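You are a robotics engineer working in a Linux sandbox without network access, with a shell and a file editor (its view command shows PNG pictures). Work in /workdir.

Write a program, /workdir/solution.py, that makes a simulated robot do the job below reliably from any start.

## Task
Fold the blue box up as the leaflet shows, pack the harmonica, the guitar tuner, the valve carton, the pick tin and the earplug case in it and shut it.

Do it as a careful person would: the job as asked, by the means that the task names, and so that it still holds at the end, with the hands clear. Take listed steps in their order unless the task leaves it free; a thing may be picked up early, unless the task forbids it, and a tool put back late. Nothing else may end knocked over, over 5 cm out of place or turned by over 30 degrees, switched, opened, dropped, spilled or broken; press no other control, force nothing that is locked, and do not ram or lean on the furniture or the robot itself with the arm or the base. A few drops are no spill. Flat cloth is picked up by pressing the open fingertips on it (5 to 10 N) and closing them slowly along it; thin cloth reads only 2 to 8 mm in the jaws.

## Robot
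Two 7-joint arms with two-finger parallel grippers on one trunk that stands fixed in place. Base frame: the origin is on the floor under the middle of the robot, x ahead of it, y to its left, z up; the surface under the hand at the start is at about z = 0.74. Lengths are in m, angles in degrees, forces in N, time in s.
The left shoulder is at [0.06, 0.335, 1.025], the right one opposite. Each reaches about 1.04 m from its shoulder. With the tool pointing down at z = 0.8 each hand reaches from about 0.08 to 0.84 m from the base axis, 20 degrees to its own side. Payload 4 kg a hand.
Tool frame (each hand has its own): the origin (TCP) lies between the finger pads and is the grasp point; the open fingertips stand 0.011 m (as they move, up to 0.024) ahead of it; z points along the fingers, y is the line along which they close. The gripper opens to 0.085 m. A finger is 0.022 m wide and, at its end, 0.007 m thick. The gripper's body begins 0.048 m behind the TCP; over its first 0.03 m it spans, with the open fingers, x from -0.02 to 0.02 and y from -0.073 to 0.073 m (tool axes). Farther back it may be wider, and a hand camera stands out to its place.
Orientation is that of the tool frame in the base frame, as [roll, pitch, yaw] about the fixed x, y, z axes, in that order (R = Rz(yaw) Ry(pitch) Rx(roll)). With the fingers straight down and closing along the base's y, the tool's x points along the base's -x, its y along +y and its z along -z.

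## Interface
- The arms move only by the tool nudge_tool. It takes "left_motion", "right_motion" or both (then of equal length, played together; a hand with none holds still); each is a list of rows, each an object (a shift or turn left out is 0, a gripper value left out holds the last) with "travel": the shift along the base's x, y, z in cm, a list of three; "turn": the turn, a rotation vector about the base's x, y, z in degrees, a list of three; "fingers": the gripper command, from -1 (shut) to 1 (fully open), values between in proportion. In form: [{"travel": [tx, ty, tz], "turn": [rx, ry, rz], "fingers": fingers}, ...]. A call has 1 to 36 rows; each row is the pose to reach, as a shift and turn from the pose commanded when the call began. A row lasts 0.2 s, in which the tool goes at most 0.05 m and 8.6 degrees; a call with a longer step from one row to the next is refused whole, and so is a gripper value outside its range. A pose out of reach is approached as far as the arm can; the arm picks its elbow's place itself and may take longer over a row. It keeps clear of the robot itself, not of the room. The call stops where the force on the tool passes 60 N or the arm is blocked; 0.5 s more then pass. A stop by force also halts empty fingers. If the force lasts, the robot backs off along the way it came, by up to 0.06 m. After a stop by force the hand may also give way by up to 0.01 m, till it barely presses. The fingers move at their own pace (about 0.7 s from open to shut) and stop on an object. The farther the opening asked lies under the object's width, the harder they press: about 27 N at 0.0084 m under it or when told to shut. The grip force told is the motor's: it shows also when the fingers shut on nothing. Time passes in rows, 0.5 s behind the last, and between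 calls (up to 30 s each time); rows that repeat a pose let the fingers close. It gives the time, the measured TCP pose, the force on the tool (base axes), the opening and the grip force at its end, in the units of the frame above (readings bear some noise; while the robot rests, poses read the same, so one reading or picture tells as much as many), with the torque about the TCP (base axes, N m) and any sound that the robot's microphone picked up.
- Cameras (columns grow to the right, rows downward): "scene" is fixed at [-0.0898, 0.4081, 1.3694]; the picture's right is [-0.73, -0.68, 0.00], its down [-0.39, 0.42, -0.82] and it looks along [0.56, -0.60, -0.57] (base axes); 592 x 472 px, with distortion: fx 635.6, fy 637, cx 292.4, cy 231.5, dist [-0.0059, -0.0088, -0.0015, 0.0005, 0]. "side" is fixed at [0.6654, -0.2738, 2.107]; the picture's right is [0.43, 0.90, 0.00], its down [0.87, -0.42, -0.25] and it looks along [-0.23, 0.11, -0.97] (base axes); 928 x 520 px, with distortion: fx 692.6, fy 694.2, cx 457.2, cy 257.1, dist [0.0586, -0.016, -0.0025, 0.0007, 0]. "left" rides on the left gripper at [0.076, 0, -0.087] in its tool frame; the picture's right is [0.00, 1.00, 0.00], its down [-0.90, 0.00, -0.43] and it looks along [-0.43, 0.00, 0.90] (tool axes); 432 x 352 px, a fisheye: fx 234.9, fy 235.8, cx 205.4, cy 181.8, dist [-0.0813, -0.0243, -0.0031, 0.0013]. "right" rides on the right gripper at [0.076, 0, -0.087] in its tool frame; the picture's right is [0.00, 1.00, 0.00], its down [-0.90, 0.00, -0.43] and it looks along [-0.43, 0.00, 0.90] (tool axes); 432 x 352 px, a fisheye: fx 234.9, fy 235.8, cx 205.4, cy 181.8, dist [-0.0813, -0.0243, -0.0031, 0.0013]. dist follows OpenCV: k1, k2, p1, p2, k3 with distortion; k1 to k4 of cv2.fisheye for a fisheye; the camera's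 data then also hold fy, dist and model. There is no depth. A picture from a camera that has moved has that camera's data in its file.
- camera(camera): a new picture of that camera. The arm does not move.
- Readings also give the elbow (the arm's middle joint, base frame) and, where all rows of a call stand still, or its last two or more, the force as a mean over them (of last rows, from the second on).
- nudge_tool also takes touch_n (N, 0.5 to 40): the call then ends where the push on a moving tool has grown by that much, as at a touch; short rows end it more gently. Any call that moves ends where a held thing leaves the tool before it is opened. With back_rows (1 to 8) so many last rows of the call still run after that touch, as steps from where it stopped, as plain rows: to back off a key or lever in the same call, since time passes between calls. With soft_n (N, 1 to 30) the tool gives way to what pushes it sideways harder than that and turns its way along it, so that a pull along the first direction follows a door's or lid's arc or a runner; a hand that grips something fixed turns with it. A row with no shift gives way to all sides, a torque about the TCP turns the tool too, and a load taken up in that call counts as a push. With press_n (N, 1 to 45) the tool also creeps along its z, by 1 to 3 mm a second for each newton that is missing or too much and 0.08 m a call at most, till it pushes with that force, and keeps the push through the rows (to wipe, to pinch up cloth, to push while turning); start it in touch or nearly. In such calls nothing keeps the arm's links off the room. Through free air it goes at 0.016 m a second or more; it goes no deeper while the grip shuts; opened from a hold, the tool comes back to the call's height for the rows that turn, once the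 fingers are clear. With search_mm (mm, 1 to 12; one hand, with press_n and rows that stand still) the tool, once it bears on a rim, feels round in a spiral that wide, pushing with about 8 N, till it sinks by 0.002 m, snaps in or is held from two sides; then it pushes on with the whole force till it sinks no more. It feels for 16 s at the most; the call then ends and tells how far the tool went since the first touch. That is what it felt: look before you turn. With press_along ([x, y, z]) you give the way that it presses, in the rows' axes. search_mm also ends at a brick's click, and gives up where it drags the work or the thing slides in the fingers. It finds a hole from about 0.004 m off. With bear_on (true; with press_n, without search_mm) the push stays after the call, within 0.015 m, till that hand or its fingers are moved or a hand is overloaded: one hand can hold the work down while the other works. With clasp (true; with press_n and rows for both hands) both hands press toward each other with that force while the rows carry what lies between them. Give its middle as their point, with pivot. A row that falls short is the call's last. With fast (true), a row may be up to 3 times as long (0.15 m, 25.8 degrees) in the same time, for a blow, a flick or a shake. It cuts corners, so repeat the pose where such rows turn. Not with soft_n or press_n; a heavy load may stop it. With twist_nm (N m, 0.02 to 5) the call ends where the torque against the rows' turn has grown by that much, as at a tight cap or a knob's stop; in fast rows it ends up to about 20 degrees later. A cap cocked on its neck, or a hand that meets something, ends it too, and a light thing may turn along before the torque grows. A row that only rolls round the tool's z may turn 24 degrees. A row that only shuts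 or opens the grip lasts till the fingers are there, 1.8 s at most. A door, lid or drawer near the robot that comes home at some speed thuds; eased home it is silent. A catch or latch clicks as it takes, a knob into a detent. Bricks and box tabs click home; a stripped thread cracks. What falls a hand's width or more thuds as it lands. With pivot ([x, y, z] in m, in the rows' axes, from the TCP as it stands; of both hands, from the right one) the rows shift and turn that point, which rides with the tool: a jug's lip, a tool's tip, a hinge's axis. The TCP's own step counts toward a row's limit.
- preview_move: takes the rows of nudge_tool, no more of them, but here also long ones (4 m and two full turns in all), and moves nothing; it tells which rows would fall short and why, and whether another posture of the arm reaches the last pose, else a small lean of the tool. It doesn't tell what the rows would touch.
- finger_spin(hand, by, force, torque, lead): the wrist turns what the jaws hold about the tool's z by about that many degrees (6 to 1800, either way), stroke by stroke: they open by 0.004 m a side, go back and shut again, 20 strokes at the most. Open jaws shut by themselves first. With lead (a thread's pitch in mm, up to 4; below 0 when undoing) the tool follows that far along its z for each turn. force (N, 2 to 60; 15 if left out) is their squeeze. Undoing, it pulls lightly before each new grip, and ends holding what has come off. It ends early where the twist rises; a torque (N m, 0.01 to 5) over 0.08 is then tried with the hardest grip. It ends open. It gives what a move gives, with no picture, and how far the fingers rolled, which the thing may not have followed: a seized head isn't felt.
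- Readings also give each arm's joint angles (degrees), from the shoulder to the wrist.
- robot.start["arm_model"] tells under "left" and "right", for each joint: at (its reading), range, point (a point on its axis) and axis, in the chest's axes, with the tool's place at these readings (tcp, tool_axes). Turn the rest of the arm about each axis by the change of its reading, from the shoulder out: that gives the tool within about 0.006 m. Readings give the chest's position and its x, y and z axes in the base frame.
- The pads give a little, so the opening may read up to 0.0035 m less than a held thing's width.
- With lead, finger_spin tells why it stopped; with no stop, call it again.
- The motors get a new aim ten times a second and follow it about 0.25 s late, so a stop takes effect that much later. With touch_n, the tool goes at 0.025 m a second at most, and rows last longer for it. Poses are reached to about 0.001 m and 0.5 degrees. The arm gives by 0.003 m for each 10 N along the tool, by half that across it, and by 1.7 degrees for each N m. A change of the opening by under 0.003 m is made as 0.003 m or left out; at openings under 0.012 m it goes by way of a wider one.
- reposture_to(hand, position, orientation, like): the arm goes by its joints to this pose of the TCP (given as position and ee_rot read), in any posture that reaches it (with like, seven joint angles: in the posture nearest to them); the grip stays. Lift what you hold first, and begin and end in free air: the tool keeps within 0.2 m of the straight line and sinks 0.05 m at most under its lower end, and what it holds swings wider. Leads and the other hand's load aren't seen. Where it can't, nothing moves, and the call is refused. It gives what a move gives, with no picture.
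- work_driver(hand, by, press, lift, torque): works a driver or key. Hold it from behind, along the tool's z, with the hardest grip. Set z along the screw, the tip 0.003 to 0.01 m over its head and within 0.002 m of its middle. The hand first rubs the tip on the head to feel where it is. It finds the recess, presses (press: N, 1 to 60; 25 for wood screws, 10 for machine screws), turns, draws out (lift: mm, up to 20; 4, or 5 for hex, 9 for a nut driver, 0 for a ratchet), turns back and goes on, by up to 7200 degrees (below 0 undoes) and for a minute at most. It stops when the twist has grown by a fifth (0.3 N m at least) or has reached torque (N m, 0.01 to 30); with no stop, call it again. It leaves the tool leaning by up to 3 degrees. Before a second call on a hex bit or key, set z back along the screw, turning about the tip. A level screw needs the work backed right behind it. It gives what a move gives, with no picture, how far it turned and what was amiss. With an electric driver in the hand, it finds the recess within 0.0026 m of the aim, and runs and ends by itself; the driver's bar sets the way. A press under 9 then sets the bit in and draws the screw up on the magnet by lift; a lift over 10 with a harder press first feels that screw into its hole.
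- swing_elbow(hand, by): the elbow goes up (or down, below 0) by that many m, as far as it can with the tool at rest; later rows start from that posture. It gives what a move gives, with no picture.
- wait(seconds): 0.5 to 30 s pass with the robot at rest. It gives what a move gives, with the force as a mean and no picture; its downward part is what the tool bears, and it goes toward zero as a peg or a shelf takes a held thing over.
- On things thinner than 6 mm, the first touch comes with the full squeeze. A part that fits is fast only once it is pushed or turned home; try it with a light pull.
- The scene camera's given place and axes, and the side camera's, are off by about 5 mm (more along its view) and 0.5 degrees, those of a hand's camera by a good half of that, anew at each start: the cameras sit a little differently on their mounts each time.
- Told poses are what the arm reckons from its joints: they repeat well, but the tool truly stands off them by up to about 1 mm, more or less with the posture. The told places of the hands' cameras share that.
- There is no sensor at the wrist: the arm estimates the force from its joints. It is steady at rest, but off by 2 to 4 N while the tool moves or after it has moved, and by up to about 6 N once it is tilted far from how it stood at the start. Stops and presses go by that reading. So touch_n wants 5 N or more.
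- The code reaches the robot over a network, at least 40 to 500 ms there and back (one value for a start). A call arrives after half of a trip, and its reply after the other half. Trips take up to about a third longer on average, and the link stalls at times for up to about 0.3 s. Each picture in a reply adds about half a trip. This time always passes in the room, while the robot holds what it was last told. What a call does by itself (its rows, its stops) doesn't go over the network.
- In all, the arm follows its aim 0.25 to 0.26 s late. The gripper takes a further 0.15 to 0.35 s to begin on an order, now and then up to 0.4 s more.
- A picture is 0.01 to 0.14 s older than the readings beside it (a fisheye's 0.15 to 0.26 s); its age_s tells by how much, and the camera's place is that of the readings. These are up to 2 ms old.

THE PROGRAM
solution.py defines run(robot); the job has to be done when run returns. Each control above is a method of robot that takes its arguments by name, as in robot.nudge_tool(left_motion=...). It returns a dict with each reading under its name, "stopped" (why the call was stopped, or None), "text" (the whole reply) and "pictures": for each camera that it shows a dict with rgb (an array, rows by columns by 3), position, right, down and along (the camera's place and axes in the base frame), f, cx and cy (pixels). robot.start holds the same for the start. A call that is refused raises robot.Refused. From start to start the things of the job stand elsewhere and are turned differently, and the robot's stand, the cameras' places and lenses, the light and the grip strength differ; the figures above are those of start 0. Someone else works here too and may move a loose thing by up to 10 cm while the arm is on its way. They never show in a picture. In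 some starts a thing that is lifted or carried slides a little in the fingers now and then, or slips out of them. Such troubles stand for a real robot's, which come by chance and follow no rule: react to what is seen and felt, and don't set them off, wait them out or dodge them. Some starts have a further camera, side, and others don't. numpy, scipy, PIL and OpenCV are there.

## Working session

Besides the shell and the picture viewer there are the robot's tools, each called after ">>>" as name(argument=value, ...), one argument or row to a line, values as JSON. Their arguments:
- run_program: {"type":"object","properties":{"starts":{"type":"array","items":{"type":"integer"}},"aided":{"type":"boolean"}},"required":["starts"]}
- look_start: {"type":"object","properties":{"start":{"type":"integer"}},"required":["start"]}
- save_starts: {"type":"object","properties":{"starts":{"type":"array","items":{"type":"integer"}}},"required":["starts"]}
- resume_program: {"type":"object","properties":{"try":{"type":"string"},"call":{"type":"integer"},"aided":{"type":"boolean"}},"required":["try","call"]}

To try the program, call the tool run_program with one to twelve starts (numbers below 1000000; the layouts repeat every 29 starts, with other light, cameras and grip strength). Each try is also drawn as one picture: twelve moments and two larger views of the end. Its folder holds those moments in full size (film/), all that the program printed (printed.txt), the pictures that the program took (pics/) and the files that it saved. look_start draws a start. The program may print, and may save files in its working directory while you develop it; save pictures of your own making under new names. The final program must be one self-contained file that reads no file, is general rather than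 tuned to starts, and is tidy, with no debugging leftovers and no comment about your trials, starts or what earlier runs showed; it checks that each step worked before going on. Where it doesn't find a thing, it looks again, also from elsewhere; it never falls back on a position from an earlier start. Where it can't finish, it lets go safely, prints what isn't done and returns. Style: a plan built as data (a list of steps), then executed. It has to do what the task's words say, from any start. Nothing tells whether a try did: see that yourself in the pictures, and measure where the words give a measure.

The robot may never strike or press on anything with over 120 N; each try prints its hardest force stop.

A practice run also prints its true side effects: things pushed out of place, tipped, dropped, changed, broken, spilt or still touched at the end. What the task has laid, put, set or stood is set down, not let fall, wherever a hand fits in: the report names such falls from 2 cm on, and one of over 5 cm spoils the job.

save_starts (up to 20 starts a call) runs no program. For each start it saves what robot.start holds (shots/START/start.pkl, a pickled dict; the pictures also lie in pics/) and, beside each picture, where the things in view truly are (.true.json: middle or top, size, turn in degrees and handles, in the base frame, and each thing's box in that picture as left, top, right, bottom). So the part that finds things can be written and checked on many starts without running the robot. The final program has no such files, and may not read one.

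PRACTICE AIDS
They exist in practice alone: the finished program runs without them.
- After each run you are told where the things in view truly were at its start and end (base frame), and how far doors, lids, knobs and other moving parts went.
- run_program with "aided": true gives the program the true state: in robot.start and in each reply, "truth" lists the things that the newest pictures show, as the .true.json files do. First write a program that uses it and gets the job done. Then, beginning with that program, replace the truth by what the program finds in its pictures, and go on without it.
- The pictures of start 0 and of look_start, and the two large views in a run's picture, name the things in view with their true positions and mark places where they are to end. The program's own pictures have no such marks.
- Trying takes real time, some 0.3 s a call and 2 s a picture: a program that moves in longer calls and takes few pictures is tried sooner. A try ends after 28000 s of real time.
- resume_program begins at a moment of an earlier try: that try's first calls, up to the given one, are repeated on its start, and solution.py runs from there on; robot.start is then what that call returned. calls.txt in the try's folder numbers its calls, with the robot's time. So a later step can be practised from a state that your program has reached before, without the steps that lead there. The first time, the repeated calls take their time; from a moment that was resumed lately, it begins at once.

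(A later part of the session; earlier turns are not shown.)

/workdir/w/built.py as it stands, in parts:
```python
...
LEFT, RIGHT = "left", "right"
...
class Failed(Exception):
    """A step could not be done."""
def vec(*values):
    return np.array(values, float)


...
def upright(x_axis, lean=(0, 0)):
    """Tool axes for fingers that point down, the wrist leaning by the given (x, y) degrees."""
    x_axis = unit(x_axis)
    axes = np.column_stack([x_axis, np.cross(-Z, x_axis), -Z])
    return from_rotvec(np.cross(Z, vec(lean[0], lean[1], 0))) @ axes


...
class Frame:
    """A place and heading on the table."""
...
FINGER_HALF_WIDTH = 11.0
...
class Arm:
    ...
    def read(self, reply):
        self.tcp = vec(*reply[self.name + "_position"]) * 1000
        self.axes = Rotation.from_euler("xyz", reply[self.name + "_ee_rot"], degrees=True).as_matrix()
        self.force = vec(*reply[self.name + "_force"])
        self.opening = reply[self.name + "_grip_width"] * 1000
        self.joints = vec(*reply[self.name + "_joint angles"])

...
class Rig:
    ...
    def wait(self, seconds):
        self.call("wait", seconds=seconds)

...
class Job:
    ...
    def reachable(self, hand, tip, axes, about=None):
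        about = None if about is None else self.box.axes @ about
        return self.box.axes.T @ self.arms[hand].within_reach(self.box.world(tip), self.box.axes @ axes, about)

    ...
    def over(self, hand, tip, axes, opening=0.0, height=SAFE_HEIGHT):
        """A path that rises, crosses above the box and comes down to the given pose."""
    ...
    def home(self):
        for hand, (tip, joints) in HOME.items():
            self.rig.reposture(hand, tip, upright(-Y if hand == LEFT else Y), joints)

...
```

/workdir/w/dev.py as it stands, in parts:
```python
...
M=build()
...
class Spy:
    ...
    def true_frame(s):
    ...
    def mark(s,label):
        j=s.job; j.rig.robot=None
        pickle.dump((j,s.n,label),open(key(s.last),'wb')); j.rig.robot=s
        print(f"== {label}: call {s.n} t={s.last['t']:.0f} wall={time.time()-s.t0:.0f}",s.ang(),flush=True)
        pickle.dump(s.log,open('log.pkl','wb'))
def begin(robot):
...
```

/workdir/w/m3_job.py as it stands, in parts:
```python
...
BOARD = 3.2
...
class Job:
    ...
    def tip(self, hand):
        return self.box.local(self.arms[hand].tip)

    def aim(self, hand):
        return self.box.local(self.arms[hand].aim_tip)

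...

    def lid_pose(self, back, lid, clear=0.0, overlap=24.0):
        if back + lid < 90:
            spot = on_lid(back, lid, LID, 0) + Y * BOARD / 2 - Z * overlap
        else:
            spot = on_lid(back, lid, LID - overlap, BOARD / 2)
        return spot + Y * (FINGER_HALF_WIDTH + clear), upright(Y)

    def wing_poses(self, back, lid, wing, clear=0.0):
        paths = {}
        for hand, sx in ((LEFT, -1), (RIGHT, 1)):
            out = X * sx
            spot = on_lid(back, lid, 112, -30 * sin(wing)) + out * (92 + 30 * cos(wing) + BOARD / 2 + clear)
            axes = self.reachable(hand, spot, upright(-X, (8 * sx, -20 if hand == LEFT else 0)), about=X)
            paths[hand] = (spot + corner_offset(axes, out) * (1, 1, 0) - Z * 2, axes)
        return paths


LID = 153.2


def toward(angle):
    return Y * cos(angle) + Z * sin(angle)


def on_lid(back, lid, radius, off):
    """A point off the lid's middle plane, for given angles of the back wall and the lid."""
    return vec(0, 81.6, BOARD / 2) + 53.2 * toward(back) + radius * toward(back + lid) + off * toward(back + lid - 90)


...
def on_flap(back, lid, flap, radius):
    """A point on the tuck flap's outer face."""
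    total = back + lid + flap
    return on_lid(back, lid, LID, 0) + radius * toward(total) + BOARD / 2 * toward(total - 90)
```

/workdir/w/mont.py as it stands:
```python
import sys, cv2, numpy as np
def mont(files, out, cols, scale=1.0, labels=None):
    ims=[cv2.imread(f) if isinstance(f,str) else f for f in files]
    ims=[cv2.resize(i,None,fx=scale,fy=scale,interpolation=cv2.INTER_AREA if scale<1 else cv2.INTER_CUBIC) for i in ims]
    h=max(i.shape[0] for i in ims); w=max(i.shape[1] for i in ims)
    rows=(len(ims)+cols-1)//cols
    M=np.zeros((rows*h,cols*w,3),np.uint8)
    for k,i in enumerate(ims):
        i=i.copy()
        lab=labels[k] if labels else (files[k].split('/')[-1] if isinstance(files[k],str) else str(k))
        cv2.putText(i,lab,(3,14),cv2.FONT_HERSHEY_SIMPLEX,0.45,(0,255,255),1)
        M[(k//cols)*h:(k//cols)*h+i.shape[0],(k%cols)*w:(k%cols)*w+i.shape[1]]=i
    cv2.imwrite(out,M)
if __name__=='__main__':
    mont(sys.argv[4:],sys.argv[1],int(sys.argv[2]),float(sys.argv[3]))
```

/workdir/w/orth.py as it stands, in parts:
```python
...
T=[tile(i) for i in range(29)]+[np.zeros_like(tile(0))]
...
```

>>> resume_program(
  try="040_start1",
  call=208,
  aided=true,
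)

```text
start 1: the program ran to its end; ended at 646 s after 31 calls; force stops 0; side effects: none; picture: runs/041_start1/film.png
truly, at the start (base frame, m): blue box middle [0.434, -0.176, 0.741], turned -176.0 degrees; harmonica middle [0.406, 0.305, 0.749], turned 7.0 degrees; blue box inside top [0.434, -0.178, 0.743], turned -176.0 degrees; guitar tuner middle [0.484, 0.14, 0.748], turned -130.0 degrees; valve carton middle [0.27, 0.057, 0.752], turned -149.0 degrees; pick tin middle [0.391, 0.123, 0.749], turned -12.0 degrees; earplug case middle [0.267, 0.257, 0.749], turned -154.0 degrees; orange t-shirt middle [0.615, 0.445, 0.778], its own corners (two of the hem, then the upper outer ends) [[0.603, 0.426, 0.745], [0.612, 0.477, 0.746], [0.585, 0.533, 0.745], [0.676, 0.395, 0.745]], the middle of its top edge [0.608, 0.47, 0.813], 18% lying open; card tray middle [0.615, 0.455, 0.762], turned -90.0 degrees; blue box front wall middle [0.426, -0.068, 0.741], turned to -0.0 degrees (shut 90.0, open 0.0); blue box wall top middle [0.424, -0.038, 0.741], turned to -0.0 degrees (shut 90.0, open 0.0); folded orange t-shirt middle [0.363, 0.49, 0.771], turned -89.0 degrees; blue box inner wall middle [0.422, -0.009, 0.741], turned to -0.0 degrees (shut 90.0, open 0.0); blue box left front ear middle [0.549, -0.06, 0.741], turned to -0.0 degrees (shut 90.0, open 0.0); blue box left side middle [0.557, -0.167, 0.741], turned to 0.0 degrees (shut 90.0, open 0.0); folded orange t-shirt middle [0.373, 0.495, 0.75], turned -91.0 degrees
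truly, at the end (base frame, m): blue box middle [0.439, -0.147, 0.741], turned -177.0 degrees; harmonica middle [0.406, 0.305, 0.749], turned 7.0 degrees; blue box inside top [0.439, -0.149, 0.743], turned -177.0 degrees; guitar tuner middle [0.484, 0.14, 0.748], turned -130.0 degrees; valve carton middle [0.27, 0.057, 0.752], turned -149.0 degrees; pick tin middle [0.391, 0.123, 0.749], turned -12.0 degrees; earplug case middle [0.267, 0.257, 0.749], turned -154.0 degrees; blue box wall top middle [0.434, -0.069, 0.795], turned to 90.2 degrees (shut 90.0, open 0.0); blue box front wall middle [0.434, -0.065, 0.768], turned to 89.5 degrees (shut 90.0, open 0.0); blue box inner wall middle [0.435, -0.072, 0.768], turned to 89.0 degrees (shut 90.0, open 0.0); blue box lid middle [0.444, -0.238, 0.857], turned to 54.8 degrees (shut 90.0, open 0.0); blue box lid flap middle [0.442, -0.203, 0.947], turned to 20.5 degrees (shut 90.0, open 0.0); blue box left lid wing middle [0.533, -0.213, 0.854], turned to 95.4 degrees (shut 90.0, open 0.0); blue box right lid wing middle [0.353, -0.223, 0.854], turned to 95.2 degrees (shut 90.0, open 0.0); blue box back wall middle [0.444, -0.245, 0.763], turned to 52.2 degrees (shut 90.0, open 0.0); blue box right side middle [0.342, -0.152, 0.768], turned to 89.3 degrees (shut 90.0, open 0.0)
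truly, parts that move: blue box front wall turns from 90 (shut) to 0 (open) degrees: -0 at the start, -0 to 89.5 on the way, 89.5 at the end; blue box wall top turns from 90 (shut) to 0 (open) degrees: -0 at the start, -0 to 90.7 on the way, 90.2 at the end; blue box inner wall turns from 90 (shut) to 0 (open) degrees: -0 at the start, -0 to 89 on the way, 89 at the end; blue box left front ear turns from 90 (shut) to 0 (open) degrees: -0 at the start, -0 to -0 on the way, -0 at the end; blue box left side turns from 90 (shut) to 0 (open) degrees: 0 at the start, 0 to 89.4 on the way, 89.4 at the end; blue box left lid wing turns from 90 (shut) to 0 (open) degrees: 95.8 at the start, 95.4 to 95.8 on the way, 95.4 at the end; blue box right back ear turns from 90 (shut) to 0 (open) degrees: 88.7 at the start, 88.5 to 90 on the way, 88.5 at the end; blue box back wall turns from 90 (shut) to 0 (open) degrees: -0 at the start, -0.1 to 90.4 on the way, 52.2 at the end
resumed after back
== half: call 213 t=524 wall=23 llw=96 lid=67 lf=-2 rlw=96
214  L[ -0.5 -86.1 150.4] F[2 1 1] box[-0.1  7.8]-0 llw=96 lid=65 lf=17 rlw=96
215  L[ -0.1 -79.7 118.6] F[2 1 2] box[-0.   9.8]-0 llw=96 lid=66 lf=36 rlw=96
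216  R[  0.1 115.4  41.3] F[ 1 -4  2] box[ 0.  10.8]-0 bw=88 llw=96 lid=66 lf=36
218  R[-0.1 94.  42. ] F[ 1 -1  0] box[ 0.4 -0.2]-0 bw=90 llw=96 lid=64 lf=35
== handed: call 219 t=532 wall=39 bw=90 llw=96 lid=64 lf=35
220  L[ -0.3 -78.  107.7] F[0 0 0] box[0.4 0.8]-0 bw=90 llw=96 lid=68 lf=35
221  L[  0.3 -73.7  97.7] F[2 0 0] box[0.4 0.8]-0 bw=90 llw=96 lid=73 lf=34
222  L[ -0.3 -69.2  90.2] F[1 0 0] box[0.4 0.8]-0 bw=90 llw=96 lid=76 lf=31
223  L[ -0.3 -71.   77.5] F[0 0 2] box[0.4 0.8]-0 bw=90 llw=96 lid=81 lf=30
224  L[  0.4 -73.5  64.2] F[1 1 2] box[0.4 0.8]-0 bw=90 llw=96 lid=86 lf=30
== tucked: call 225 t=538 wall=51 bw=90 llw=96 lid=86 lf=30
226  L[  0.1 -95.   66.5] F[2 1 1] box[ 0.4 -0.2]-0 bw=90 llw=96 lid=82 lf=30
227  box[ 0.4 -0.2]-0 bw=90 llw=96 lid=82 lf=30
228  L[ -0.  -54.4  95.3] F[1 0 1] box[ 1.1 -4.3]-0 bw=86 lid=78 lf=29 rlw=95
229  L[ -0.2 -56.   60.7] F[1 0 6] box[ 0.2 -3.2]-0 bw=88 lid=91 lf=8 rlw=95
230  box[ 0.2 -3.2]-0 bw=88 lid=91 lf=6 rlw=95
== pressed: call 230 t=569 wall=90 bw=88 lid=91 lf=6 rlw=95
231  L[  -0.2 -149.   150.3] F[ 1  0 -1] box[  0.7 -28.3]-0 bw=57 llw=95 lid=55 rlw=95
232  box[  0.7 -28.3]-0 bw=57 llw=95 lid=55 rlw=95
233  R[ -1.  219.9 150.1] F[ 0 -2  1] box[  0.7 -28.3]-0 bw=52 llw=95 lid=55 lf=20 rlw=95
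235  box[  0.7 -28.3]-0 bw=52 llw=95 lid=55 lf=20 rlw=95
236  box[  0.7 -28.3]-0 bw=52 llw=95 lid=55 lf=20 rlw=95
237  box[  0.7 -28.3]-0 bw=52 llw=95 lid=55 lf=20 rlw=95
238  box[  0.7 -28.3]-0 bw=52 llw=95 lid=55 lf=20 rlw=95
```

```bash
cd /workdir; ls runs/041_start1/pics runs/041_start1/film; python3 - <<'E'
import cv2,glob,numpy as np
fs=sorted(glob.glob('runs/041_start1/pics/*_side.png'))[-3:-1]
ims=[cv2.resize(cv2.imread(f)[60:320,380:740],None,fx=2.5,fy=2.5,interpolation=cv2.INTER_CUBIC) for f in fs]
cv2.imwrite('w/a.png',np.clip(np.hstack(ims)*1.4,0,255).astype('u1'))
E
```

```text
runs/041_start1/film:
00_443s.png
01_467s.png
02_467s.png
03_505s.png
04_530s.png
05_539s.png
06_539s.png
07_569s.png
08_614s.png
09_645s.png
10_645s.png
11_646s.png

runs/041_start1/pics:
250_side.json
250_side.png
251_side.json
251_side.png
255_side.json
255_side.png
259_scene.json
259_scene.png
261_side.json
261_side.png
267_scene.json
267_scene.png
277_side.json
277_side.png
283_scene.json
283_scene.png
```

View /workdir/w/a.png

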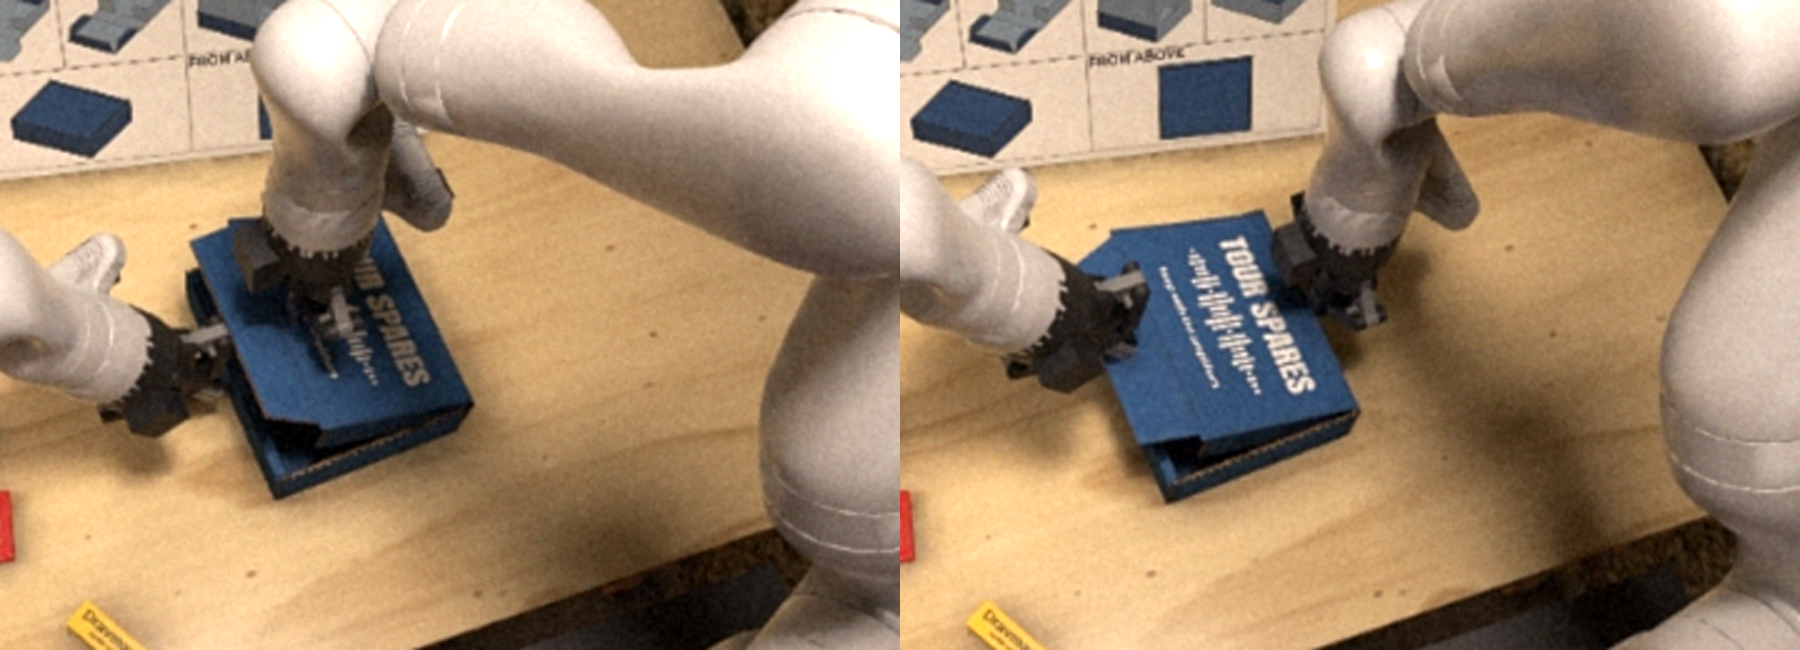

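```bash
cd /workdir; python3 - <<'E'
s=open('w/m3_job.py').read()
a=s.index("    def lid_pose"); b=s.index("    def wing_poses"); c=s.index("\n\nLID = 153.2")
s=s[:a]+'''    def lid_pose(self, back, lid, clear=0.0, overlap=22.0):
        lean = np.interp(back + lid, (40, 75), (20, 0))
        if back + lid < 90:
            spot = on_lid(back, lid, LID, 0) + Y * BOARD / 2 - toward(90 - lean) * overlap
        else:
            spot = on_lid(back, lid, LID - overlap, BOARD / 2)
        return spot + toward(-lean) * (FINGER_HALF_WIDTH + clear), upright(Y, (0, lean))
'''+s[c:]
open('w/m3_job.py','w').write(s)
E
cat > solution.py <<'E'
import sys; sys.path.insert(0,'/workdir/w')
from dev import *
globals().update({k:v for k,v in M.__dict__.items() if not k.startswith('__')})
def run(robot):
    s,j,label=begin(robot); s.skip=('ear','side','front wall','inner','wall top','wing')
    def look(): s.camera(camera='side'); j.box=s.true_frame()
    def go(*a,**k):
        r=j.go(*a,**k)
        if r: raise Failed(r)
    look(); s.verbose=False
    ax=upright(-X,(0,-52))
    go({LEFT:[(j.tip(LEFT)+Z*10,),(vec(-10,-20,80),),(vec(0,-110,80),ax),(vec(0,-105,42),),(vec(0,-87.5,42),)]})
    go({RIGHT:[(vec(0,285,200),upright(Y),0),j.lid_pose(38,0,18)]}); s.verbose=True
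    for part in (((38,12),),((50,12),),((60,12),(77,12)),((90,12),(90,20)),((90,30),(90,45)),((90,58),)):
        go({RIGHT:[j.lid_pose(*a) for a in part]},step=15)
    s.camera(camera='side'); s.mark('half')
    ax=upright(-X,(0,-35))
    def P(lid,f,clear=0,r=32): return (on_flap(89,lid,f,r)+toward(89+lid+f-90)*clear+vec(0,-4,3),ax)
    go({LEFT:[(vec(0,-140,55),),(vec(0,-140,150),),P(58,46,20)]})
    go({LEFT:[P(58,46),P(60,62)]},step=6)
    go({RIGHT:[(j.aim(RIGHT)+vec(0,8,14),),(vec(0,115,130),),(vec(0,115,42),)]})
    go({RIGHT:[(vec(0,94.2,42),)]},step=6); s.camera(camera='side'); s.mark('handed')
    for a in ((61,75),(62,90),(64,104),(71,104),(77,102)): go({LEFT:[P(*a)]},step=5)
    s.camera(camera='scene'); s.mark('tucked')
    go({LEFT:[(j.aim(LEFT)+vec(0,-22,2),)]},step=4); j.rig.wait(3)
    go({LEFT:[(vec(0,-95,115),),(vec(0,-55,115),),(vec(0,-55,95),)]})
    go({LEFT:[(vec(0,-57,60),),(vec(0,-57,58),)]},step=5); j.rig.wait(20); s.mark('pressed')
    go({LEFT:[(vec(0,-57,90),),(vec(0,-150,150),)]},step=8); j.rig.wait(3)
    go({RIGHT:[(vec(0,120,42),),(vec(0,220,150),)]},step=8); s.camera(camera='side')
    for k in range(3): j.rig.wait(15)
    s.camera(camera='scene')
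E
```

```text
(no output)
```

>>> resume_program(
  try="040_start1",
  call=208,
  aided=true,
)

```text
start 1: the program ran to its end; ended at 633 s after 34 calls; force stops 0; side effects: none; picture: runs/042_start1/film.png
truly, at the start (base frame, m): blue box middle [0.434, -0.176, 0.741], turned -176.0 degrees; harmonica middle [0.406, 0.305, 0.749], turned 7.0 degrees; blue box inside top [0.434, -0.178, 0.743], turned -176.0 degrees; guitar tuner middle [0.484, 0.14, 0.748], turned -130.0 degrees; valve carton middle [0.27, 0.057, 0.752], turned -149.0 degrees; pick tin middle [0.391, 0.123, 0.749], turned -12.0 degrees; earplug case middle [0.267, 0.257, 0.749], turned -154.0 degrees; orange t-shirt middle [0.615, 0.445, 0.778], its own corners (two of the hem, then the upper outer ends) [[0.603, 0.426, 0.745], [0.612, 0.477, 0.746], [0.585, 0.533, 0.745], [0.676, 0.395, 0.745]], the middle of its top edge [0.608, 0.47, 0.813], 18% lying open; card tray middle [0.615, 0.455, 0.762], turned -90.0 degrees; blue box front wall middle [0.426, -0.068, 0.741], turned to -0.0 degrees (shut 90.0, open 0.0); blue box wall top middle [0.424, -0.038, 0.741], turned to -0.0 degrees (shut 90.0, open 0.0); folded orange t-shirt middle [0.363, 0.49, 0.771], turned -89.0 degrees; blue box inner wall middle [0.422, -0.009, 0.741], turned to -0.0 degrees (shut 90.0, open 0.0); blue box left front ear middle [0.549, -0.06, 0.741], turned to -0.0 degrees (shut 90.0, open 0.0); blue box left side middle [0.557, -0.167, 0.741], turned to 0.0 degrees (shut 90.0, open 0.0); folded orange t-shirt middle [0.373, 0.495, 0.75], turned -91.0 degrees
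truly, at the end (base frame, m): blue box middle [0.441, -0.171, 0.741], turned -175.0 degrees; harmonica middle [0.406, 0.305, 0.749], turned 7.0 degrees; blue box inside top [0.441, -0.173, 0.743], turned -175.0 degrees; guitar tuner middle [0.484, 0.14, 0.748], turned -130.0 degrees; valve carton middle [0.27, 0.057, 0.752], turned -149.0 degrees; pick tin middle [0.391, 0.123, 0.749], turned -12.0 degrees; earplug case middle [0.267, 0.257, 0.749], turned -154.0 degrees; blue box wall top middle [0.434, -0.093, 0.795], turned to 88.5 degrees (shut 90.0, open 0.0); blue box front wall middle [0.434, -0.089, 0.768], turned to 89.5 degrees (shut 90.0, open 0.0); blue box lid flap middle [0.435, -0.101, 0.773], turned to 86.3 degrees (shut 90.0, open 0.0); blue box inner wall middle [0.434, -0.096, 0.769], turned to 92.0 degrees (shut 90.0, open 0.0); blue box lid middle [0.442, -0.178, 0.795], turned to 92.2 degrees (shut 90.0, open 0.0); blue box back wall middle [0.449, -0.253, 0.768], turned to 87.6 degrees (shut 90.0, open 0.0); blue box right back ear middle [0.381, -0.255, 0.768], turned to 89.4 degrees (shut 90.0, open 0.0); blue box left back ear middle [0.516, -0.243, 0.768], turned to 89.4 degrees (shut 90.0, open 0.0); blue box left lid wing middle [0.532, -0.166, 0.774], turned to 94.9 degrees (shut 90.0, open 0.0)
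truly, parts that move: blue box front wall turns from 90 (shut) to 0 (open) degrees: -0 at the start, -0 to 89.5 on the way, 89.5 at the end; blue box wall top turns from 90 (shut) to 0 (open) degrees: -0 at the start, -0 to 90.6 on the way, 88.5 at the end; blue box inner wall turns from 90 (shut) to 0 (open) degrees: -0 at the start, -0 to 92 on the way, 92 at the end; blue box left front ear turns from 90 (shut) to 0 (open) degrees: -0 at the start, -0 to 89.6 on the way, 89.6 at the end; blue box left side turns from 90 (shut) to 0 (open) degrees: 0 at the start, 0 to 89.4 on the way, 89.3 at the end; blue box left back ear turns from 90 (shut) to 0 (open) degrees: 87.8 at the start, 87.8 to 89.9 on the way, 89.4 at the end; blue box back wall turns from 90 (shut) to 0 (open) degrees: 37.9 at the start, 37.9 to 90.5 on the way, 87.6 at the end; blue box lid flap turns from 90 (shut) to 0 (open) degrees: 46 at the start, 46 to 96.8 on the way, 86.3 at the end
resumed after back
212  R[  0.  228.3 127.1] F[ 0 -1 -1] box[ 2.4 -0.3]1 lf=46
213  R[ -0.4 197.1 154.2] F[ 0 -2  0] box[ 1.4 -0.2]1 lid=2 lf=46
214  R[  0.1 108.5 184.9] F[ 0 -2  0] box[1.4 0.8]2/tilt1 lid=6 lf=46
215  R[  0.   49.1 179. ] F[ 1 -1  2] box[0.4 0.8]2/tilt1 lid=18 lf=46
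216  R[ -0.2   1.2 148.8] F[ 0 -3  1] box[-0.6  0.9]2/tilt1 lid=44 lf=46
217  R[ -0.3 -17.5 125.4] F[ 2 -3  1] box[-0.6  0.9]2/tilt1 lid=57 lf=46
== half: call 218 t=527 wall=17 lid=57 lf=46
219  L[  0.4 -84.7 156. ] F[2 0 0] box[-0.1 -8.2]2 bw=90 lid=55 lf=46
220  L[ -0.2 -80.9 121.1] F[1 0 2] box[ 0.  -6.2]2 bw=90 lid=58 lf=60
221  R[  0.2 114.7  42. ] F[ 1 -2  0] box[ 0.1 -5.2]2 bw=90 lid=58 lf=60
222  R[-0.2 94.4 41.9] F[ 0 -3  1] box[ 0.1 -5.2]2 bw=90 lid=58 lf=60
== handed: call 223 t=536 wall=27 bw=90 lid=58 lf=60
224  L[ -0.5 -77.5 113.4] F[ 2 -1  2] box[-0.6  0.9]2 bw=90 lid=61 lf=62
225  L[ -0.2 -72.2 104.9] F[ 1 -2  2] box[-0.6  0.9]2 bw=90 lid=62 lf=79
226  L[ -0.7 -67.8  96.9] F[ 1 -3  2] box[-0.6  0.9]2 bw=89 lid=64 lf=94
227  L[ -0.7 -71.2  79.4] F[ 2 -3  2] box[-0.6  0.9]2 bw=89 lid=71 lf=97
228  L[ -0.6 -74.4  63.3] F[ 2 -3  2] box[-0.6  0.9]2 bw=89 lid=77 lf=96
== tucked: call 229 t=542 wall=36 bw=89 lid=77 lf=96
230  L[ -0.2 -93.9  65.1] F[0 0 0] box[ 0.1 -4.2]2 bw=86 lid=79 lf=93
231  box[ 0.1 -4.2]2 bw=86 lid=79 lf=93
232  L[  0.5 -54.1  95.1] F[1 2 1] box[ 0.1 -4.2]2 bw=86 lid=79 lf=93
233  L[ -0.7 -56.1  57.8] F[1 2 1] box[ 0.1 -4.2]2 bw=88 lid=92 lf=86
234  box[ 0.1 -4.2]2 bw=88 lid=92 lf=86
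== pressed: call 234 t=572 wall=59 bw=88 lid=92 lf=86
235  L[  -0.2 -149.8  150.3] F[2 1 0] box[ 0.1 -4.2]2 bw=88 lid=92
236  box[ 0.1 -4.2]2 bw=88 lid=92
237  R[ -0.6 220.  149.8] F[ 0 -3  1] box[ 0.1 -4.2]2 bw=88 lid=92 lf=86
239  box[ 0.1 -4.2]2 bw=88 lid=92 lf=86
240  box[ 0.1 -4.2]2 bw=88 lid=92 lf=86
241  box[ 0.1 -4.2]2 bw=88 lid=92 lf=86
```

```bash
cd /workdir; cp solution.py w/close_ok.py; cat > solution.py <<'E'
import sys; sys.path.insert(0,'/workdir/w')
from dev import *
globals().update({k:v for k,v in M.__dict__.items() if not k.startswith('__')})
def run(robot):
    s,j,label=begin(robot); s.verbose=False; print('T0',time.time()%10000)
    b=s.T['blue box']; j.box=Frame([b['centre'][0]*1000,b['centre'][1]*1000,740],b['yaw'])
    j.home()
    def view(hand,target,xa,H):
        ax=upright(xa); tip=vec(*target,H-111)+xa*(0.2*H-76)
        r=j.go({hand:j.over(hand,tip,j.reachable(hand,tip,ax),height=H-111)})
        j.rig.wait(0.5); s.camera(camera=hand)
        a=j.arms[hand]; print(hand,r,a.joints,np.array(s.last[hand+'_elbow'])*1000)
    for t,xa,H in (((0,70),X,330),((0,150),-Y,260),((0,70),-X,330),((0,20),Y,220)): view(RIGHT,t,xa,H)
    j.home()
    for t,xa,H in (((0,30),X,330),((0,0),Y,260),((0,30),-X,330),((0,-90),-X,220)): view(LEFT,t,xa,H)
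    print('T1',time.time()%10000,s.last['t'])
E
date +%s | awk '{print $1%10000}'; cat w/orth.py
```

```text
9888
import sys; sys.path.insert(0,'w')
from cam import *
import os
def tile(i,res=0.005):
    ims=[]
    xr,yr=(-0.6,0.9),(0.0,1.05)
    out=None
    for n in ('side','scene','right'):
        p=f'shots/{i}/pics/000_{n}.png'
        if not os.path.exists(p): continue
        im=ortho(load(p),(0,0,0.74),(0,-1,0),(1,0,0),xr,yr,res)
        im=np.clip(im*(110/max(im[im.sum(2)>0].mean(),1)),0,255).astype('u1')
        if out is None: out=im
        else:
            m=out.sum(2)==0; out[m]=im[m]
    out=np.ascontiguousarray(out[:,:,::-1])
    for v in (0,0.335,0.6,0.7): u=int((v-xr[0])/res); cv2.line(out,(u,0),(u,999),(0,255,255) if v==0.6 else (255,255,0),1)
    for v in (0.2,0.5): u=int((yr[1]-v)/res); cv2.line(out,(0,u),(999,u),(255,255,0),1)
    cv2.putText(out,str(i),(3,15),0,0.6,(0,0,255),2)
    return out
T=[tile(i) for i in range(29)]+[np.zeros_like(tile(0))]
cv2.imwrite('w/a.png',np.vstack([np.hstack(T[k:k+5]) for k in range(0,30,5)]))
```

>>> run_program(
  starts=[3,16,10,20],
  aided=true,
)

```text
start 3: the program ran to its end; ended at 56 s after 28 calls; force stops 0; side effects: none; picture: runs/043_start3/film.png
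truly, at the start (base frame, m): blue box middle [0.61, -0.157, 0.741], turned 175.0 degrees; harmonica middle [0.468, 0.066, 0.749], turned -134.0 degrees; blue box inside top [0.609, -0.158, 0.743], turned 175.0 degrees; guitar tuner middle [0.621, 0.099, 0.748], turned -128.0 degrees; valve carton middle [0.402, 0.2, 0.752], turned -173.0 degrees; pick tin middle [0.712, 0.118, 0.749], turned 87.0 degrees; earplug case middle [0.521, 0.247, 0.749], turned 170.0 degrees; blue box right side middle [0.487, -0.146, 0.741], turned to 0.0 degrees (shut 90.0, open 0.0); blue box right back ear middle [0.478, -0.253, 0.741], turned to 0.0 degrees (shut 90.0, open 0.0); folded orange t-shirt middle [0.513, 0.441, 0.771], turned -89.0 degrees; blue box right front ear middle [0.497, -0.038, 0.741], turned to -0.0 degrees (shut 90.0, open 0.0); blue box back wall middle [0.6, -0.264, 0.741], turned to -0.0 degrees (shut 90.0, open 0.0); folded orange t-shirt middle [0.523, 0.445, 0.75], turned -91.0 degrees; blue box front wall middle [0.619, -0.049, 0.741], turned to -0.0 degrees (shut 90.0, open 0.0); blue box wall top middle [0.622, -0.019, 0.741], turned to -0.0 degrees (shut 90.0, open 0.0); blue box inner wall middle [0.624, 0.01, 0.741], turned to -0.0 degrees (shut 90.0, open 0.0)
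truly, at the end (base frame, m): blue box middle [0.61, -0.157, 0.741], turned 175.0 degrees; harmonica middle [0.468, 0.066, 0.749], turned -134.0 degrees; blue box inside top [0.609, -0.158, 0.743], turned 175.0 degrees; guitar tuner middle [0.621, 0.099, 0.748], turned -128.0 degrees; valve carton middle [0.402, 0.2, 0.752], turned -173.0 degrees; pick tin middle [0.712, 0.118, 0.749], turned 87.0 degrees; earplug case middle [0.521, 0.247, 0.749], turned 170.0 degrees; blue box front wall middle [0.619, -0.049, 0.741], turned to -0.0 degrees (shut 90.0, open 0.0); blue box wall top middle [0.622, -0.019, 0.741], turned to -0.0 degrees (shut 90.0, open 0.0); blue box inner wall middle [0.624, 0.01, 0.741], turned to -0.0 degrees (shut 90.0, open 0.0); blue box right front ear middle [0.497, -0.038, 0.741], turned to -0.0 degrees (shut 90.0, open 0.0); blue box right side middle [0.487, -0.146, 0.741], turned to 0.0 degrees (shut 90.0, open 0.0); blue box left front ear middle [0.742, -0.06, 0.741], turned to -0.0 degrees (shut 90.0, open 0.0); blue box left side middle [0.732, -0.168, 0.741], turned to 0.0 degrees (shut 90.0, open 0.0); blue box back wall middle [0.6, -0.264, 0.741], turned to -0.0 degrees (shut 90.0, open 0.0); blue box right back ear middle [0.478, -0.253, 0.741], turned to 0.0 degrees (shut 90.0, open 0.0)
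truly, parts that move: blue box right side turns from 90 (shut) to 0 (open) degrees: 0 at the start, 0 to 0 on the way, 0 at the end; blue box right back ear turns from 90 (shut) to 0 (open) degrees: 0 at the start, 0 to 0 on the way, 0 at the end; blue box right front ear turns from 90 (shut) to 0 (open) degrees: -0 at the start, -0 to -0 on the way, -0 at the end; blue box back wall turns from 90 (shut) to 0 (open) degrees: -0 at the start, -0 to -0 on the way, -0 at the end; blue box front wall turns from 90 (shut) to 0 (open) degrees: -0 at the start, -0 to -0 on the way, -0 at the end; blue box wall top turns from 90 (shut) to 0 (open) degrees: -0 at the start, -0 to -0 on the way, -0 at the end; blue box inner wall turns from 90 (shut) to 0 (open) degrees: -0 at the start, -0 to -0 on the way, -0 at the end; blue box right lid wing turns from 90 (shut) to 0 (open) degrees: 0 at the start, 0 to 0 on the way, 0 at the end
T0 9941.77796959877
right None [-14.   49.  -58.7  63.   40.3  87.3 139.1] [ 363.1 -413.9 1305.2]
right None [-20.6  43.1 -38.3  77.4  26.8  69.   65. ] [ 324.1 -435.9 1335. ]
right None [  1.2  36.4 -18.   68.7  10.6  76.6 -23.6] [ 308.  -330.1 1365. ]
right None [  20.7   45.3    4.3   70.8   -3.2   64.  -111.3] [ 341.9 -228.8 1320.9]
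left None [ 30.9  58.8 -47.6  36.3  43.9  75.7 127.6] [ 370.9  152.9 1246.9]
left None [ 30.5  61.1 -35.1  37.3  31.8  78.2  44. ] [ 379.   149.1 1231. ]
23  L[  9.7  25.9 219.7] F[-2  0 -2] box[0. 0.]0  left hand out of reach, approached as far as the arm can: row 14 (row 14: the arm would meet the other arm; sh
left out of reach [ 36.8  54.  -23.   37.8  20.6  73.9 -38.6] [ 335.   131.9 1274. ]
left None [ 29.   58.6 -22.9  46.4  20.   77.7 -40.5] [ 376.   162.2 1246. ]
T1 9985.218864679337 55.5

start 16: the program ran to its end; ended at 62 s after 28 calls; force stops 0; side effects: none; picture: runs/043_start16/film.png
truly, at the start (base frame, m): blue box middle [0.452, -0.141, 0.741], turned 175.0 degrees; harmonica middle [0.365, 0.084, 0.749], turned -163.0 degrees; blue box inside top [0.452, -0.143, 0.743], turned 175.0 degrees; guitar tuner middle [0.367, 0.184, 0.748], turned 153.0 degrees; valve carton middle [0.613, 0.078, 0.752], turned -66.0 degrees; pick tin middle [0.542, 0.18, 0.749], turned 6.0 degrees; earplug case middle [0.411, 0.296, 0.749], turned -144.0 degrees; folded orange t-shirt middle [0.413, 0.49, 0.771], turned -89.0 degrees; orange t-shirt middle [0.665, 0.445, 0.778], its own corners (two of the hem, then the upper outer ends) [[0.653, 0.426, 0.745], [0.662, 0.477, 0.746], [0.635, 0.533, 0.745], [0.726, 0.395, 0.745]], the middle of its top edge [0.658, 0.47, 0.813], 18% lying open; folded orange t-shirt middle [0.423, 0.495, 0.75], turned -91.0 degrees; card tray middle [0.665, 0.455, 0.762], turned -90.0 degrees; blue box front wall middle [0.463, -0.034, 0.741], turned to -0.0 degrees (shut 90.0, open 0.0); blue box right side middle [0.33, -0.13, 0.741], turned to 0.0 degrees (shut 90.0, open 0.0); blue box back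 wall middle [0.442, -0.249, 0.741], turned to -0.0 degrees (shut 90.0, open 0.0); blue box wall top middle [0.466, -0.004, 0.741], turned to -0.0 degrees (shut 90.0, open 0.0); blue box left side middle [0.575, -0.153, 0.741], turned to 0.0 degrees (shut 90.0, open 0.0)
truly, at the end (base frame, m): blue box middle [0.452, -0.141, 0.741], turned 175.0 degrees; harmonica middle [0.365, 0.084, 0.749], turned -163.0 degrees; blue box inside top [0.452, -0.143, 0.743], turned 175.0 degrees; guitar tuner middle [0.367, 0.184, 0.748], turned 153.0 degrees; valve carton middle [0.613, 0.078, 0.752], turned -66.0 degrees; pick tin middle [0.542, 0.18, 0.749], turned 6.0 degrees; earplug case middle [0.411, 0.296, 0.749], turned -144.0 degrees; blue box front wall middle [0.463, -0.034, 0.741], turned to -0.0 degrees (shut 90.0, open 0.0); blue box left side middle [0.575, -0.153, 0.741], turned to 0.0 degrees (shut 90.0, open 0.0); blue box back wall middle [0.442, -0.249, 0.741], turned to -0.0 degrees (shut 90.0, open 0.0); blue box wall top middle [0.466, -0.004, 0.741], turned to -0.0 degrees (shut 90.0, open 0.0); blue box right side middle [0.33, -0.13, 0.741], turned to 0.0 degrees (shut 90.0, open 0.0); blue box left back ear middle [0.564, -0.26, 0.741], turned to 0.0 degrees (shut 90.0, open 0.0); blue box left front ear middle [0.585, -0.046, 0.741], turned to -0.0 degrees (shut 90.0, open 0.0); blue box inner wall middle [0.468, 0.025, 0.741], turned to -0.0 degrees (shut 90.0, open 0.0); blue box right front ear middle [0.34, -0.023, 0.741], turned to -0.0 degrees (shut 90.0, open 0.0)
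truly, parts that move: blue box front wall turns from 90 (shut) to 0 (open) degrees: -0 at the start, -0 to -0 on the way, -0 at the end; blue box right side turns from 90 (shut) to 0 (open) degrees: 0 at the start, 0 to 0 on the way, 0 at the end; blue box back wall turns from 90 (shut) to 0 (open) degrees: -0 at the start, -0 to -0 on the way, -0 at the end; blue box wall top turns from 90 (shut) to 0 (open) degrees: -0 at the start, -0 to -0 on the way, -0 at the end; blue box left side turns from 90 (shut) to 0 (open) degrees: 0 at the start, 0 to 0 on the way, 0 at the end; blue box inner wall turns from 90 (shut) to 0 (open) degrees: -0 at the start, -0 to -0 on the way, -0 at the end; blue box right front ear turns from 90 (shut) to 0 (open) degrees: -0 at the start, -0 to -0 on the way, -0 at the end; blue box right back ear turns from 90 (shut) to 0 (open) degrees: 0 at the start, 0 to 0 on the way, 0 at the end
T0 9944.283401727676
right None [-27.   33.1 -68.3  96.   32.   73.  127.2] [ 256.  -440.  1381.3]
right None [-28.6  24.3 -41.5 110.1  20.1  52.9  62.5] [ 205.  -416.9 1410. ]
right None [ -3.3  17.8 -27.4  99.7   9.1  64.8 -31.5] [ 184.9 -343.  1426.2]
right None [  23.3   29.7   -5.2  101.9    3.4   48.8 -124.7] [ 253.1 -252.9 1391.1]
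17  L[-14.2 -20.6 225.2] F[  0 -21   2] box[0. 0.]0  left hand out of reach, approached as far as the arm can: row 12 (row 12: the arm would meet the other arm; sh
left out of reach [ 27.2  50.2 -51.4  54.   35.2  85.8 106.7] [ 348.   191.1 1297.9]
20  L[-13.9 -20.2 225.5] F[  0 -20   2] box[0. 0.]0  left hand out of reach, approached as far as the arm can: row 2 (row 2: the arm would meet the other arm; shor
left out of reach [ 27.2  50.2 -51.4  54.   35.1  85.9 106.7] [ 348.   191.1 1297.9]
23  L[-13.5 -19.4 225.3] F[  1 -20   2] box[0. 0.]0  left hand out of reach, approached as far as the arm can: row 2 (row 2: the arm would meet the other arm; shor
left out of reach [ 27.1  50.2 -51.4  54.   34.9  85.8 106.2] [ 348.   191.1 1297.9]
26  L[-13.5 -19.4 225.2] F[  1 -20   2] box[0. 0.]0  left hand out of reach, approached as far as the arm can: row 2 (row 2: the arm would meet the other arm; shor
left out of reach [ 27.1  50.2 -51.4  54.   34.9  85.8 106.2] [ 348.   191.1 1297.9]
T1 9992.804238557816 61.8

start 10: the program ran to its end; ended at 56 s after 28 calls; force stops 0; side effects: none; picture: runs/043_start10/film.png
truly, at the start (base frame, m): blue box middle [0.567, -0.096, 0.741], turned -180.0 degrees; harmonica middle [0.477, 0.17, 0.749], turned 128.0 degrees; blue box inside top [0.567, -0.098, 0.743], turned -180.0 degrees; guitar tuner middle [0.68, 0.346, 0.748], turned -63.0 degrees; valve carton middle [0.598, 0.288, 0.752], turned 56.0 degrees; pick tin middle [0.709, 0.237, 0.749], turned 76.0 degrees; earplug case middle [0.512, 0.311, 0.749], turned -42.0 degrees; blue box right side middle [0.443, -0.097, 0.741], turned to 0.0 degrees (shut 90.0, open 0.0); blue box right back ear middle [0.444, -0.205, 0.741], turned to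 0.0 degrees (shut 90.0, open 0.0); blue box right front ear middle [0.443, 0.01, 0.741], turned to -0.0 degrees (shut 90.0, open 0.0); blue box back wall middle [0.567, -0.204, 0.741], turned to -0.0 degrees (shut 90.0, open 0.0); blue box front wall middle [0.566, 0.012, 0.741], turned to -0.0 degrees (shut 90.0, open 0.0); blue box right lid wing middle [0.456, -0.312, 0.741], turned to 0.0 degrees (shut 90.0, open 0.0); blue box wall top middle [0.566, 0.042, 0.741], turned to -0.0 degrees (shut 90.0, open 0.0); blue box inner wall middle [0.565, 0.071, 0.741], turned to -0.0 degrees (shut 90.0, open 0.0); blue box lid middle [0.568, -0.307, 0.741], turned to 0.0 degrees (shut 90.0, open 0.0)
truly, at the end (base frame, m): blue box middle [0.567, -0.096, 0.741], turned -180.0 degrees; harmonica middle [0.477, 0.17, 0.749], turned 128.0 degrees; blue box inside top [0.567, -0.098, 0.743], turned -180.0 degrees; guitar tuner middle [0.68, 0.346, 0.748], turned -63.0 degrees; valve carton middle [0.598, 0.288, 0.752], turned 56.0 degrees; pick tin middle [0.709, 0.237, 0.749], turned 76.0 degrees; earplug case middle [0.512, 0.311, 0.749], turned -42.0 degrees; blue box front wall middle [0.566, 0.012, 0.741], turned to -0.0 degrees (shut 90.0, open 0.0); blue box wall top middle [0.566, 0.042, 0.741], turned to -0.0 degrees (shut 90.0, open 0.0); blue box inner wall middle [0.565, 0.071, 0.741], turned to -0.0 degrees (shut 90.0, open 0.0); blue box right front ear middle [0.443, 0.01, 0.741], turned to -0.0 degrees (shut 90.0, open 0.0); blue box right side middle [0.443, -0.097, 0.741], turned to 0.0 degrees (shut 90.0, open 0.0); blue box left front ear middle [0.689, 0.012, 0.741], turned to -0.0 degrees (shut 90.0, open 0.0); blue box left side middle [0.69, -0.095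, 0.741], turned to 0.0 degrees (shut 90.0, open 0.0); blue box back wall middle [0.567, -0.204, 0.741], turned to -0.0 degrees (shut 90.0, open 0.0); blue box right back ear middle [0.444, -0.205, 0.741], turned to 0.0 degrees (shut 90.0, open 0.0)
truly, parts that move: blue box right side turns from 90 (shut) to 0 (open) degrees: 0 at the start, 0 to 0 on the way, 0 at the end; blue box right back ear turns from 90 (shut) to 0 (open) degrees: 0 at the start, 0 to 0 on the way, 0 at the end; blue box right front ear turns from 90 (shut) to 0 (open) degrees: -0 at the start, -0 to -0 on the way, -0 at the end; blue box back wall turns from 90 (shut) to 0 (open) degrees: -0 at the start, -0 to -0 on the way, -0 at the end; blue box front wall turns from 90 (shut) to 0 (open) degrees: -0 at the start, -0 to -0 on the way, -0 at the end; blue box right lid wing turns from 90 (shut) to 0 (open) degrees: 0 at the start, 0 to 0 on the way, 0 at the end; blue box wall top turns from 90 (shut) to 0 (open) degrees: -0 at the start, -0 to -0 on the way, -0 at the end; blue box inner wall turns from 90 (shut) to 0 (open) degrees: -0 at the start, -0 to -0 on the way, -0 at the end
T0 9942.08475279808
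right None [ -9.6  47.1 -60.3  68.3  39.5  85.3 135.2] [ 359.  -389.2 1315.2]
right None [-15.7  40.1 -39.2  83.4  26.3  66.   62.5] [ 316.1 -409.  1349.1]
right None [  7.5  33.4 -19.   74.   10.9  74.3 -26.5] [ 289.1 -306.1 1376.8]
right None [  27.8   43.2    3.7   75.1   -2.7   62.  -113.8] [ 317.9 -200.  1331.4]
left None [ 28.2  57.1 -48.6  37.2  40.3  87.2 125. ] [ 372.1  171.1 1257.9]
left None [ 27.5  57.  -33.8  45.6  28.3  83.2  38.8] [ 374.  174. 1257.]
left None [ 36.8  53.5 -20.4  35.7  16.9  87.6 -48.7] [ 333.   132.9 1277.2]
left None [ 24.4  47.4 -21.8  70.1  17.6  65.5 -46.9] [ 342.9  208.1 1311. ]
T1 9985.233089208603 55.5

start 20: the program ran to its end; ended at 65 s after 28 calls; force stops 0; side effects: none; picture: runs/043_start20/film.png
truly, at the start (base frame, m): blue box middle [0.378, -0.122, 0.741], turned -176.0 degrees; harmonica middle [0.367, 0.153, 0.749], turned 164.0 degrees; blue box inside top [0.378, -0.124, 0.743], turned -176.0 degrees; guitar tuner middle [0.503, 0.256, 0.748], turned 122.0 degrees; valve carton middle [0.512, 0.111, 0.752], turned 33.0 degrees; pick tin middle [0.296, 0.363, 0.749], turned 67.0 degrees; earplug case middle [0.305, 0.284, 0.749], turned -142.0 degrees; orange t-shirt middle [0.615, 0.495, 0.778], its own corners (two of the hem, then the upper outer ends) [[0.603, 0.476, 0.745], [0.612, 0.527, 0.746], [0.585, 0.583, 0.745], [0.676, 0.445, 0.745]], the middle of its top edge [0.608, 0.52, 0.813], 18% lying open; box leaflet middle [0.702, -0.166, 0.873], turned -106.0 degrees; card tray middle [0.615, 0.505, 0.762], turned -90.0 degrees; blue box left side middle [0.501, -0.114, 0.741], turned to 0.0 degrees (shut 90.0, open 0.0); blue box left front ear middle [0.493, -0.007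, 0.741], turned to -0.0 degrees (shut 90.0, open 0.0); blue box left back ear middle [0.508, -0.221, 0.741], turned to 0.0 degrees (shut 90.0, open 0.0); folded orange t-shirt middle [0.363, 0.54, 0.771], turned -89.0 degrees; blue box front wall middle [0.37, -0.014, 0.741], turned to -0.0 degrees (shut 90.0, open 0.0); folded orange t-shirt middle [0.373, 0.545, 0.75], turned -91.0 degrees
truly, at the end (base frame, m): blue box middle [0.378, -0.122, 0.741], turned -176.0 degrees; harmonica middle [0.367, 0.153, 0.749], turned 164.0 degrees; blue box inside top [0.378, -0.124, 0.743], turned -176.0 degrees; guitar tuner middle [0.503, 0.256, 0.748], turned 122.0 degrees; valve carton middle [0.512, 0.111, 0.752], turned 33.0 degrees; pick tin middle [0.296, 0.363, 0.749], turned 67.0 degrees; earplug case middle [0.305, 0.284, 0.749], turned -142.0 degrees; blue box front wall middle [0.37, -0.014, 0.741], turned to -0.0 degrees (shut 90.0, open 0.0); blue box wall top middle [0.368, 0.015, 0.741], turned to -0.0 degrees (shut 90.0, open 0.0); blue box inner wall middle [0.366, 0.045, 0.741], turned to -0.0 degrees (shut 90.0, open 0.0); blue box right front ear middle [0.248, -0.024, 0.741], turned to -0.0 degrees (shut 90.0, open 0.0); blue box right side middle [0.255, -0.131, 0.741], turned to 0.0 degrees (shut 90.0, open 0.0); blue box left front ear middle [0.493, -0.007, 0.741], turned to -0.0 degrees (shut 90.0, open 0.0); blue box left side middle [0.501, -0.114, 0.741], turned to 0.0 degrees (shut 90.0, open 0.0); blue box back wall middle [0.385, -0.23, 0.741], turned to -0.0 degrees (shut 90.0, open 0.0); blue box right back ear middle [0.262, -0.238, 0.741], turned to 0.0 degrees (shut 90.0, open 0.0)
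truly, parts that move: blue box left side turns from 90 (shut) to 0 (open) degrees: 0 at the start, 0 to 0 on the way, 0 at the end; blue box left front ear turns from 90 (shut) to 0 (open) degrees: -0 at the start, -0 to -0 on the way, -0 at the end; blue box left back ear turns from 90 (shut) to 0 (open) degrees: 0 at the start, 0 to 0 on the way, 0 at the end; blue box front wall turns from 90 (shut) to 0 (open) degrees: -0 at the start, -0 to -0 on the way, -0 at the end; blue box back wall turns from 90 (shut) to 0 (open) degrees: -0 at the start, -0 to -0 on the way, -0 at the end; blue box inner wall turns from 90 (shut) to 0 (open) degrees: -0 at the start, -0 to -0 on the way, -0 at the end; blue box wall top turns from 90 (shut) to 0 (open) degrees: -0 at the start, -0 to -0 on the way, -0 at the end; blue box left lid wing turns from 90 (shut) to 0 (open) degrees: 0 at the start, 0 to 0 on the way, 0 at the end
T0 9944.136669158936
right None [-29.4  28.  -74.5 104.9  29.3  69.5 129.9] [ 222.1 -432.9 1398.8]
right None [-30.5  20.  -46.1 117.   18.6  50.7  68.1] [ 176.  -407.2 1422. ]
right None [ -8.5  12.2 -37.8 108.1   8.1  62.6 -28.2] [ 143.1 -349.  1437. ]
right None [  22.8   24.6  -15.4  112.5    8.9   43.6 -129.1] [ 222.  -268.  1408.1]
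left None [ 34.7  49.  -51.6  58.3  36.1  86.8  99.5] [ 322.9  158.  1304.9]
left None [ 35.8  40.6 -31.5  79.1  21.7  66.3  16. ] [ 284.   175.9 1346.1]
left None [ 52.4  39.5  -9.9  61.7   6.4  79.2 -65.4] [ 227.   121.8 1349.9]
left None [ 44.6  32.  -11.4  98.4   7.8  50.3 -63.5] [ 222.2  178.  1381.8]
T1 9995.062958240509 64.9
```

```bash
cd /workdir; ls runs/043_start3/pics; python3 w/mont.py w/b.png 4 1.0 runs/043_start3/pics/*_right.png runs/043_start3/pics/*_left.png runs/043_start20/pics/*_right.png runs/043_start20/pics/*_left.png; python3 w/orth.py
```

```text
000_left.json
000_left.png
000_right.json
000_right.png
000_scene.json
000_scene.png
000_side.json
000_side.png
007_right.json
007_right.png
011_right.json
011_right.png
014_right.json
014_right.png
018_right.json
018_right.png
024_left.json
024_left.png
028_left.json
028_left.png
032_left.json
032_left.png
035_left.json
035_left.png
```

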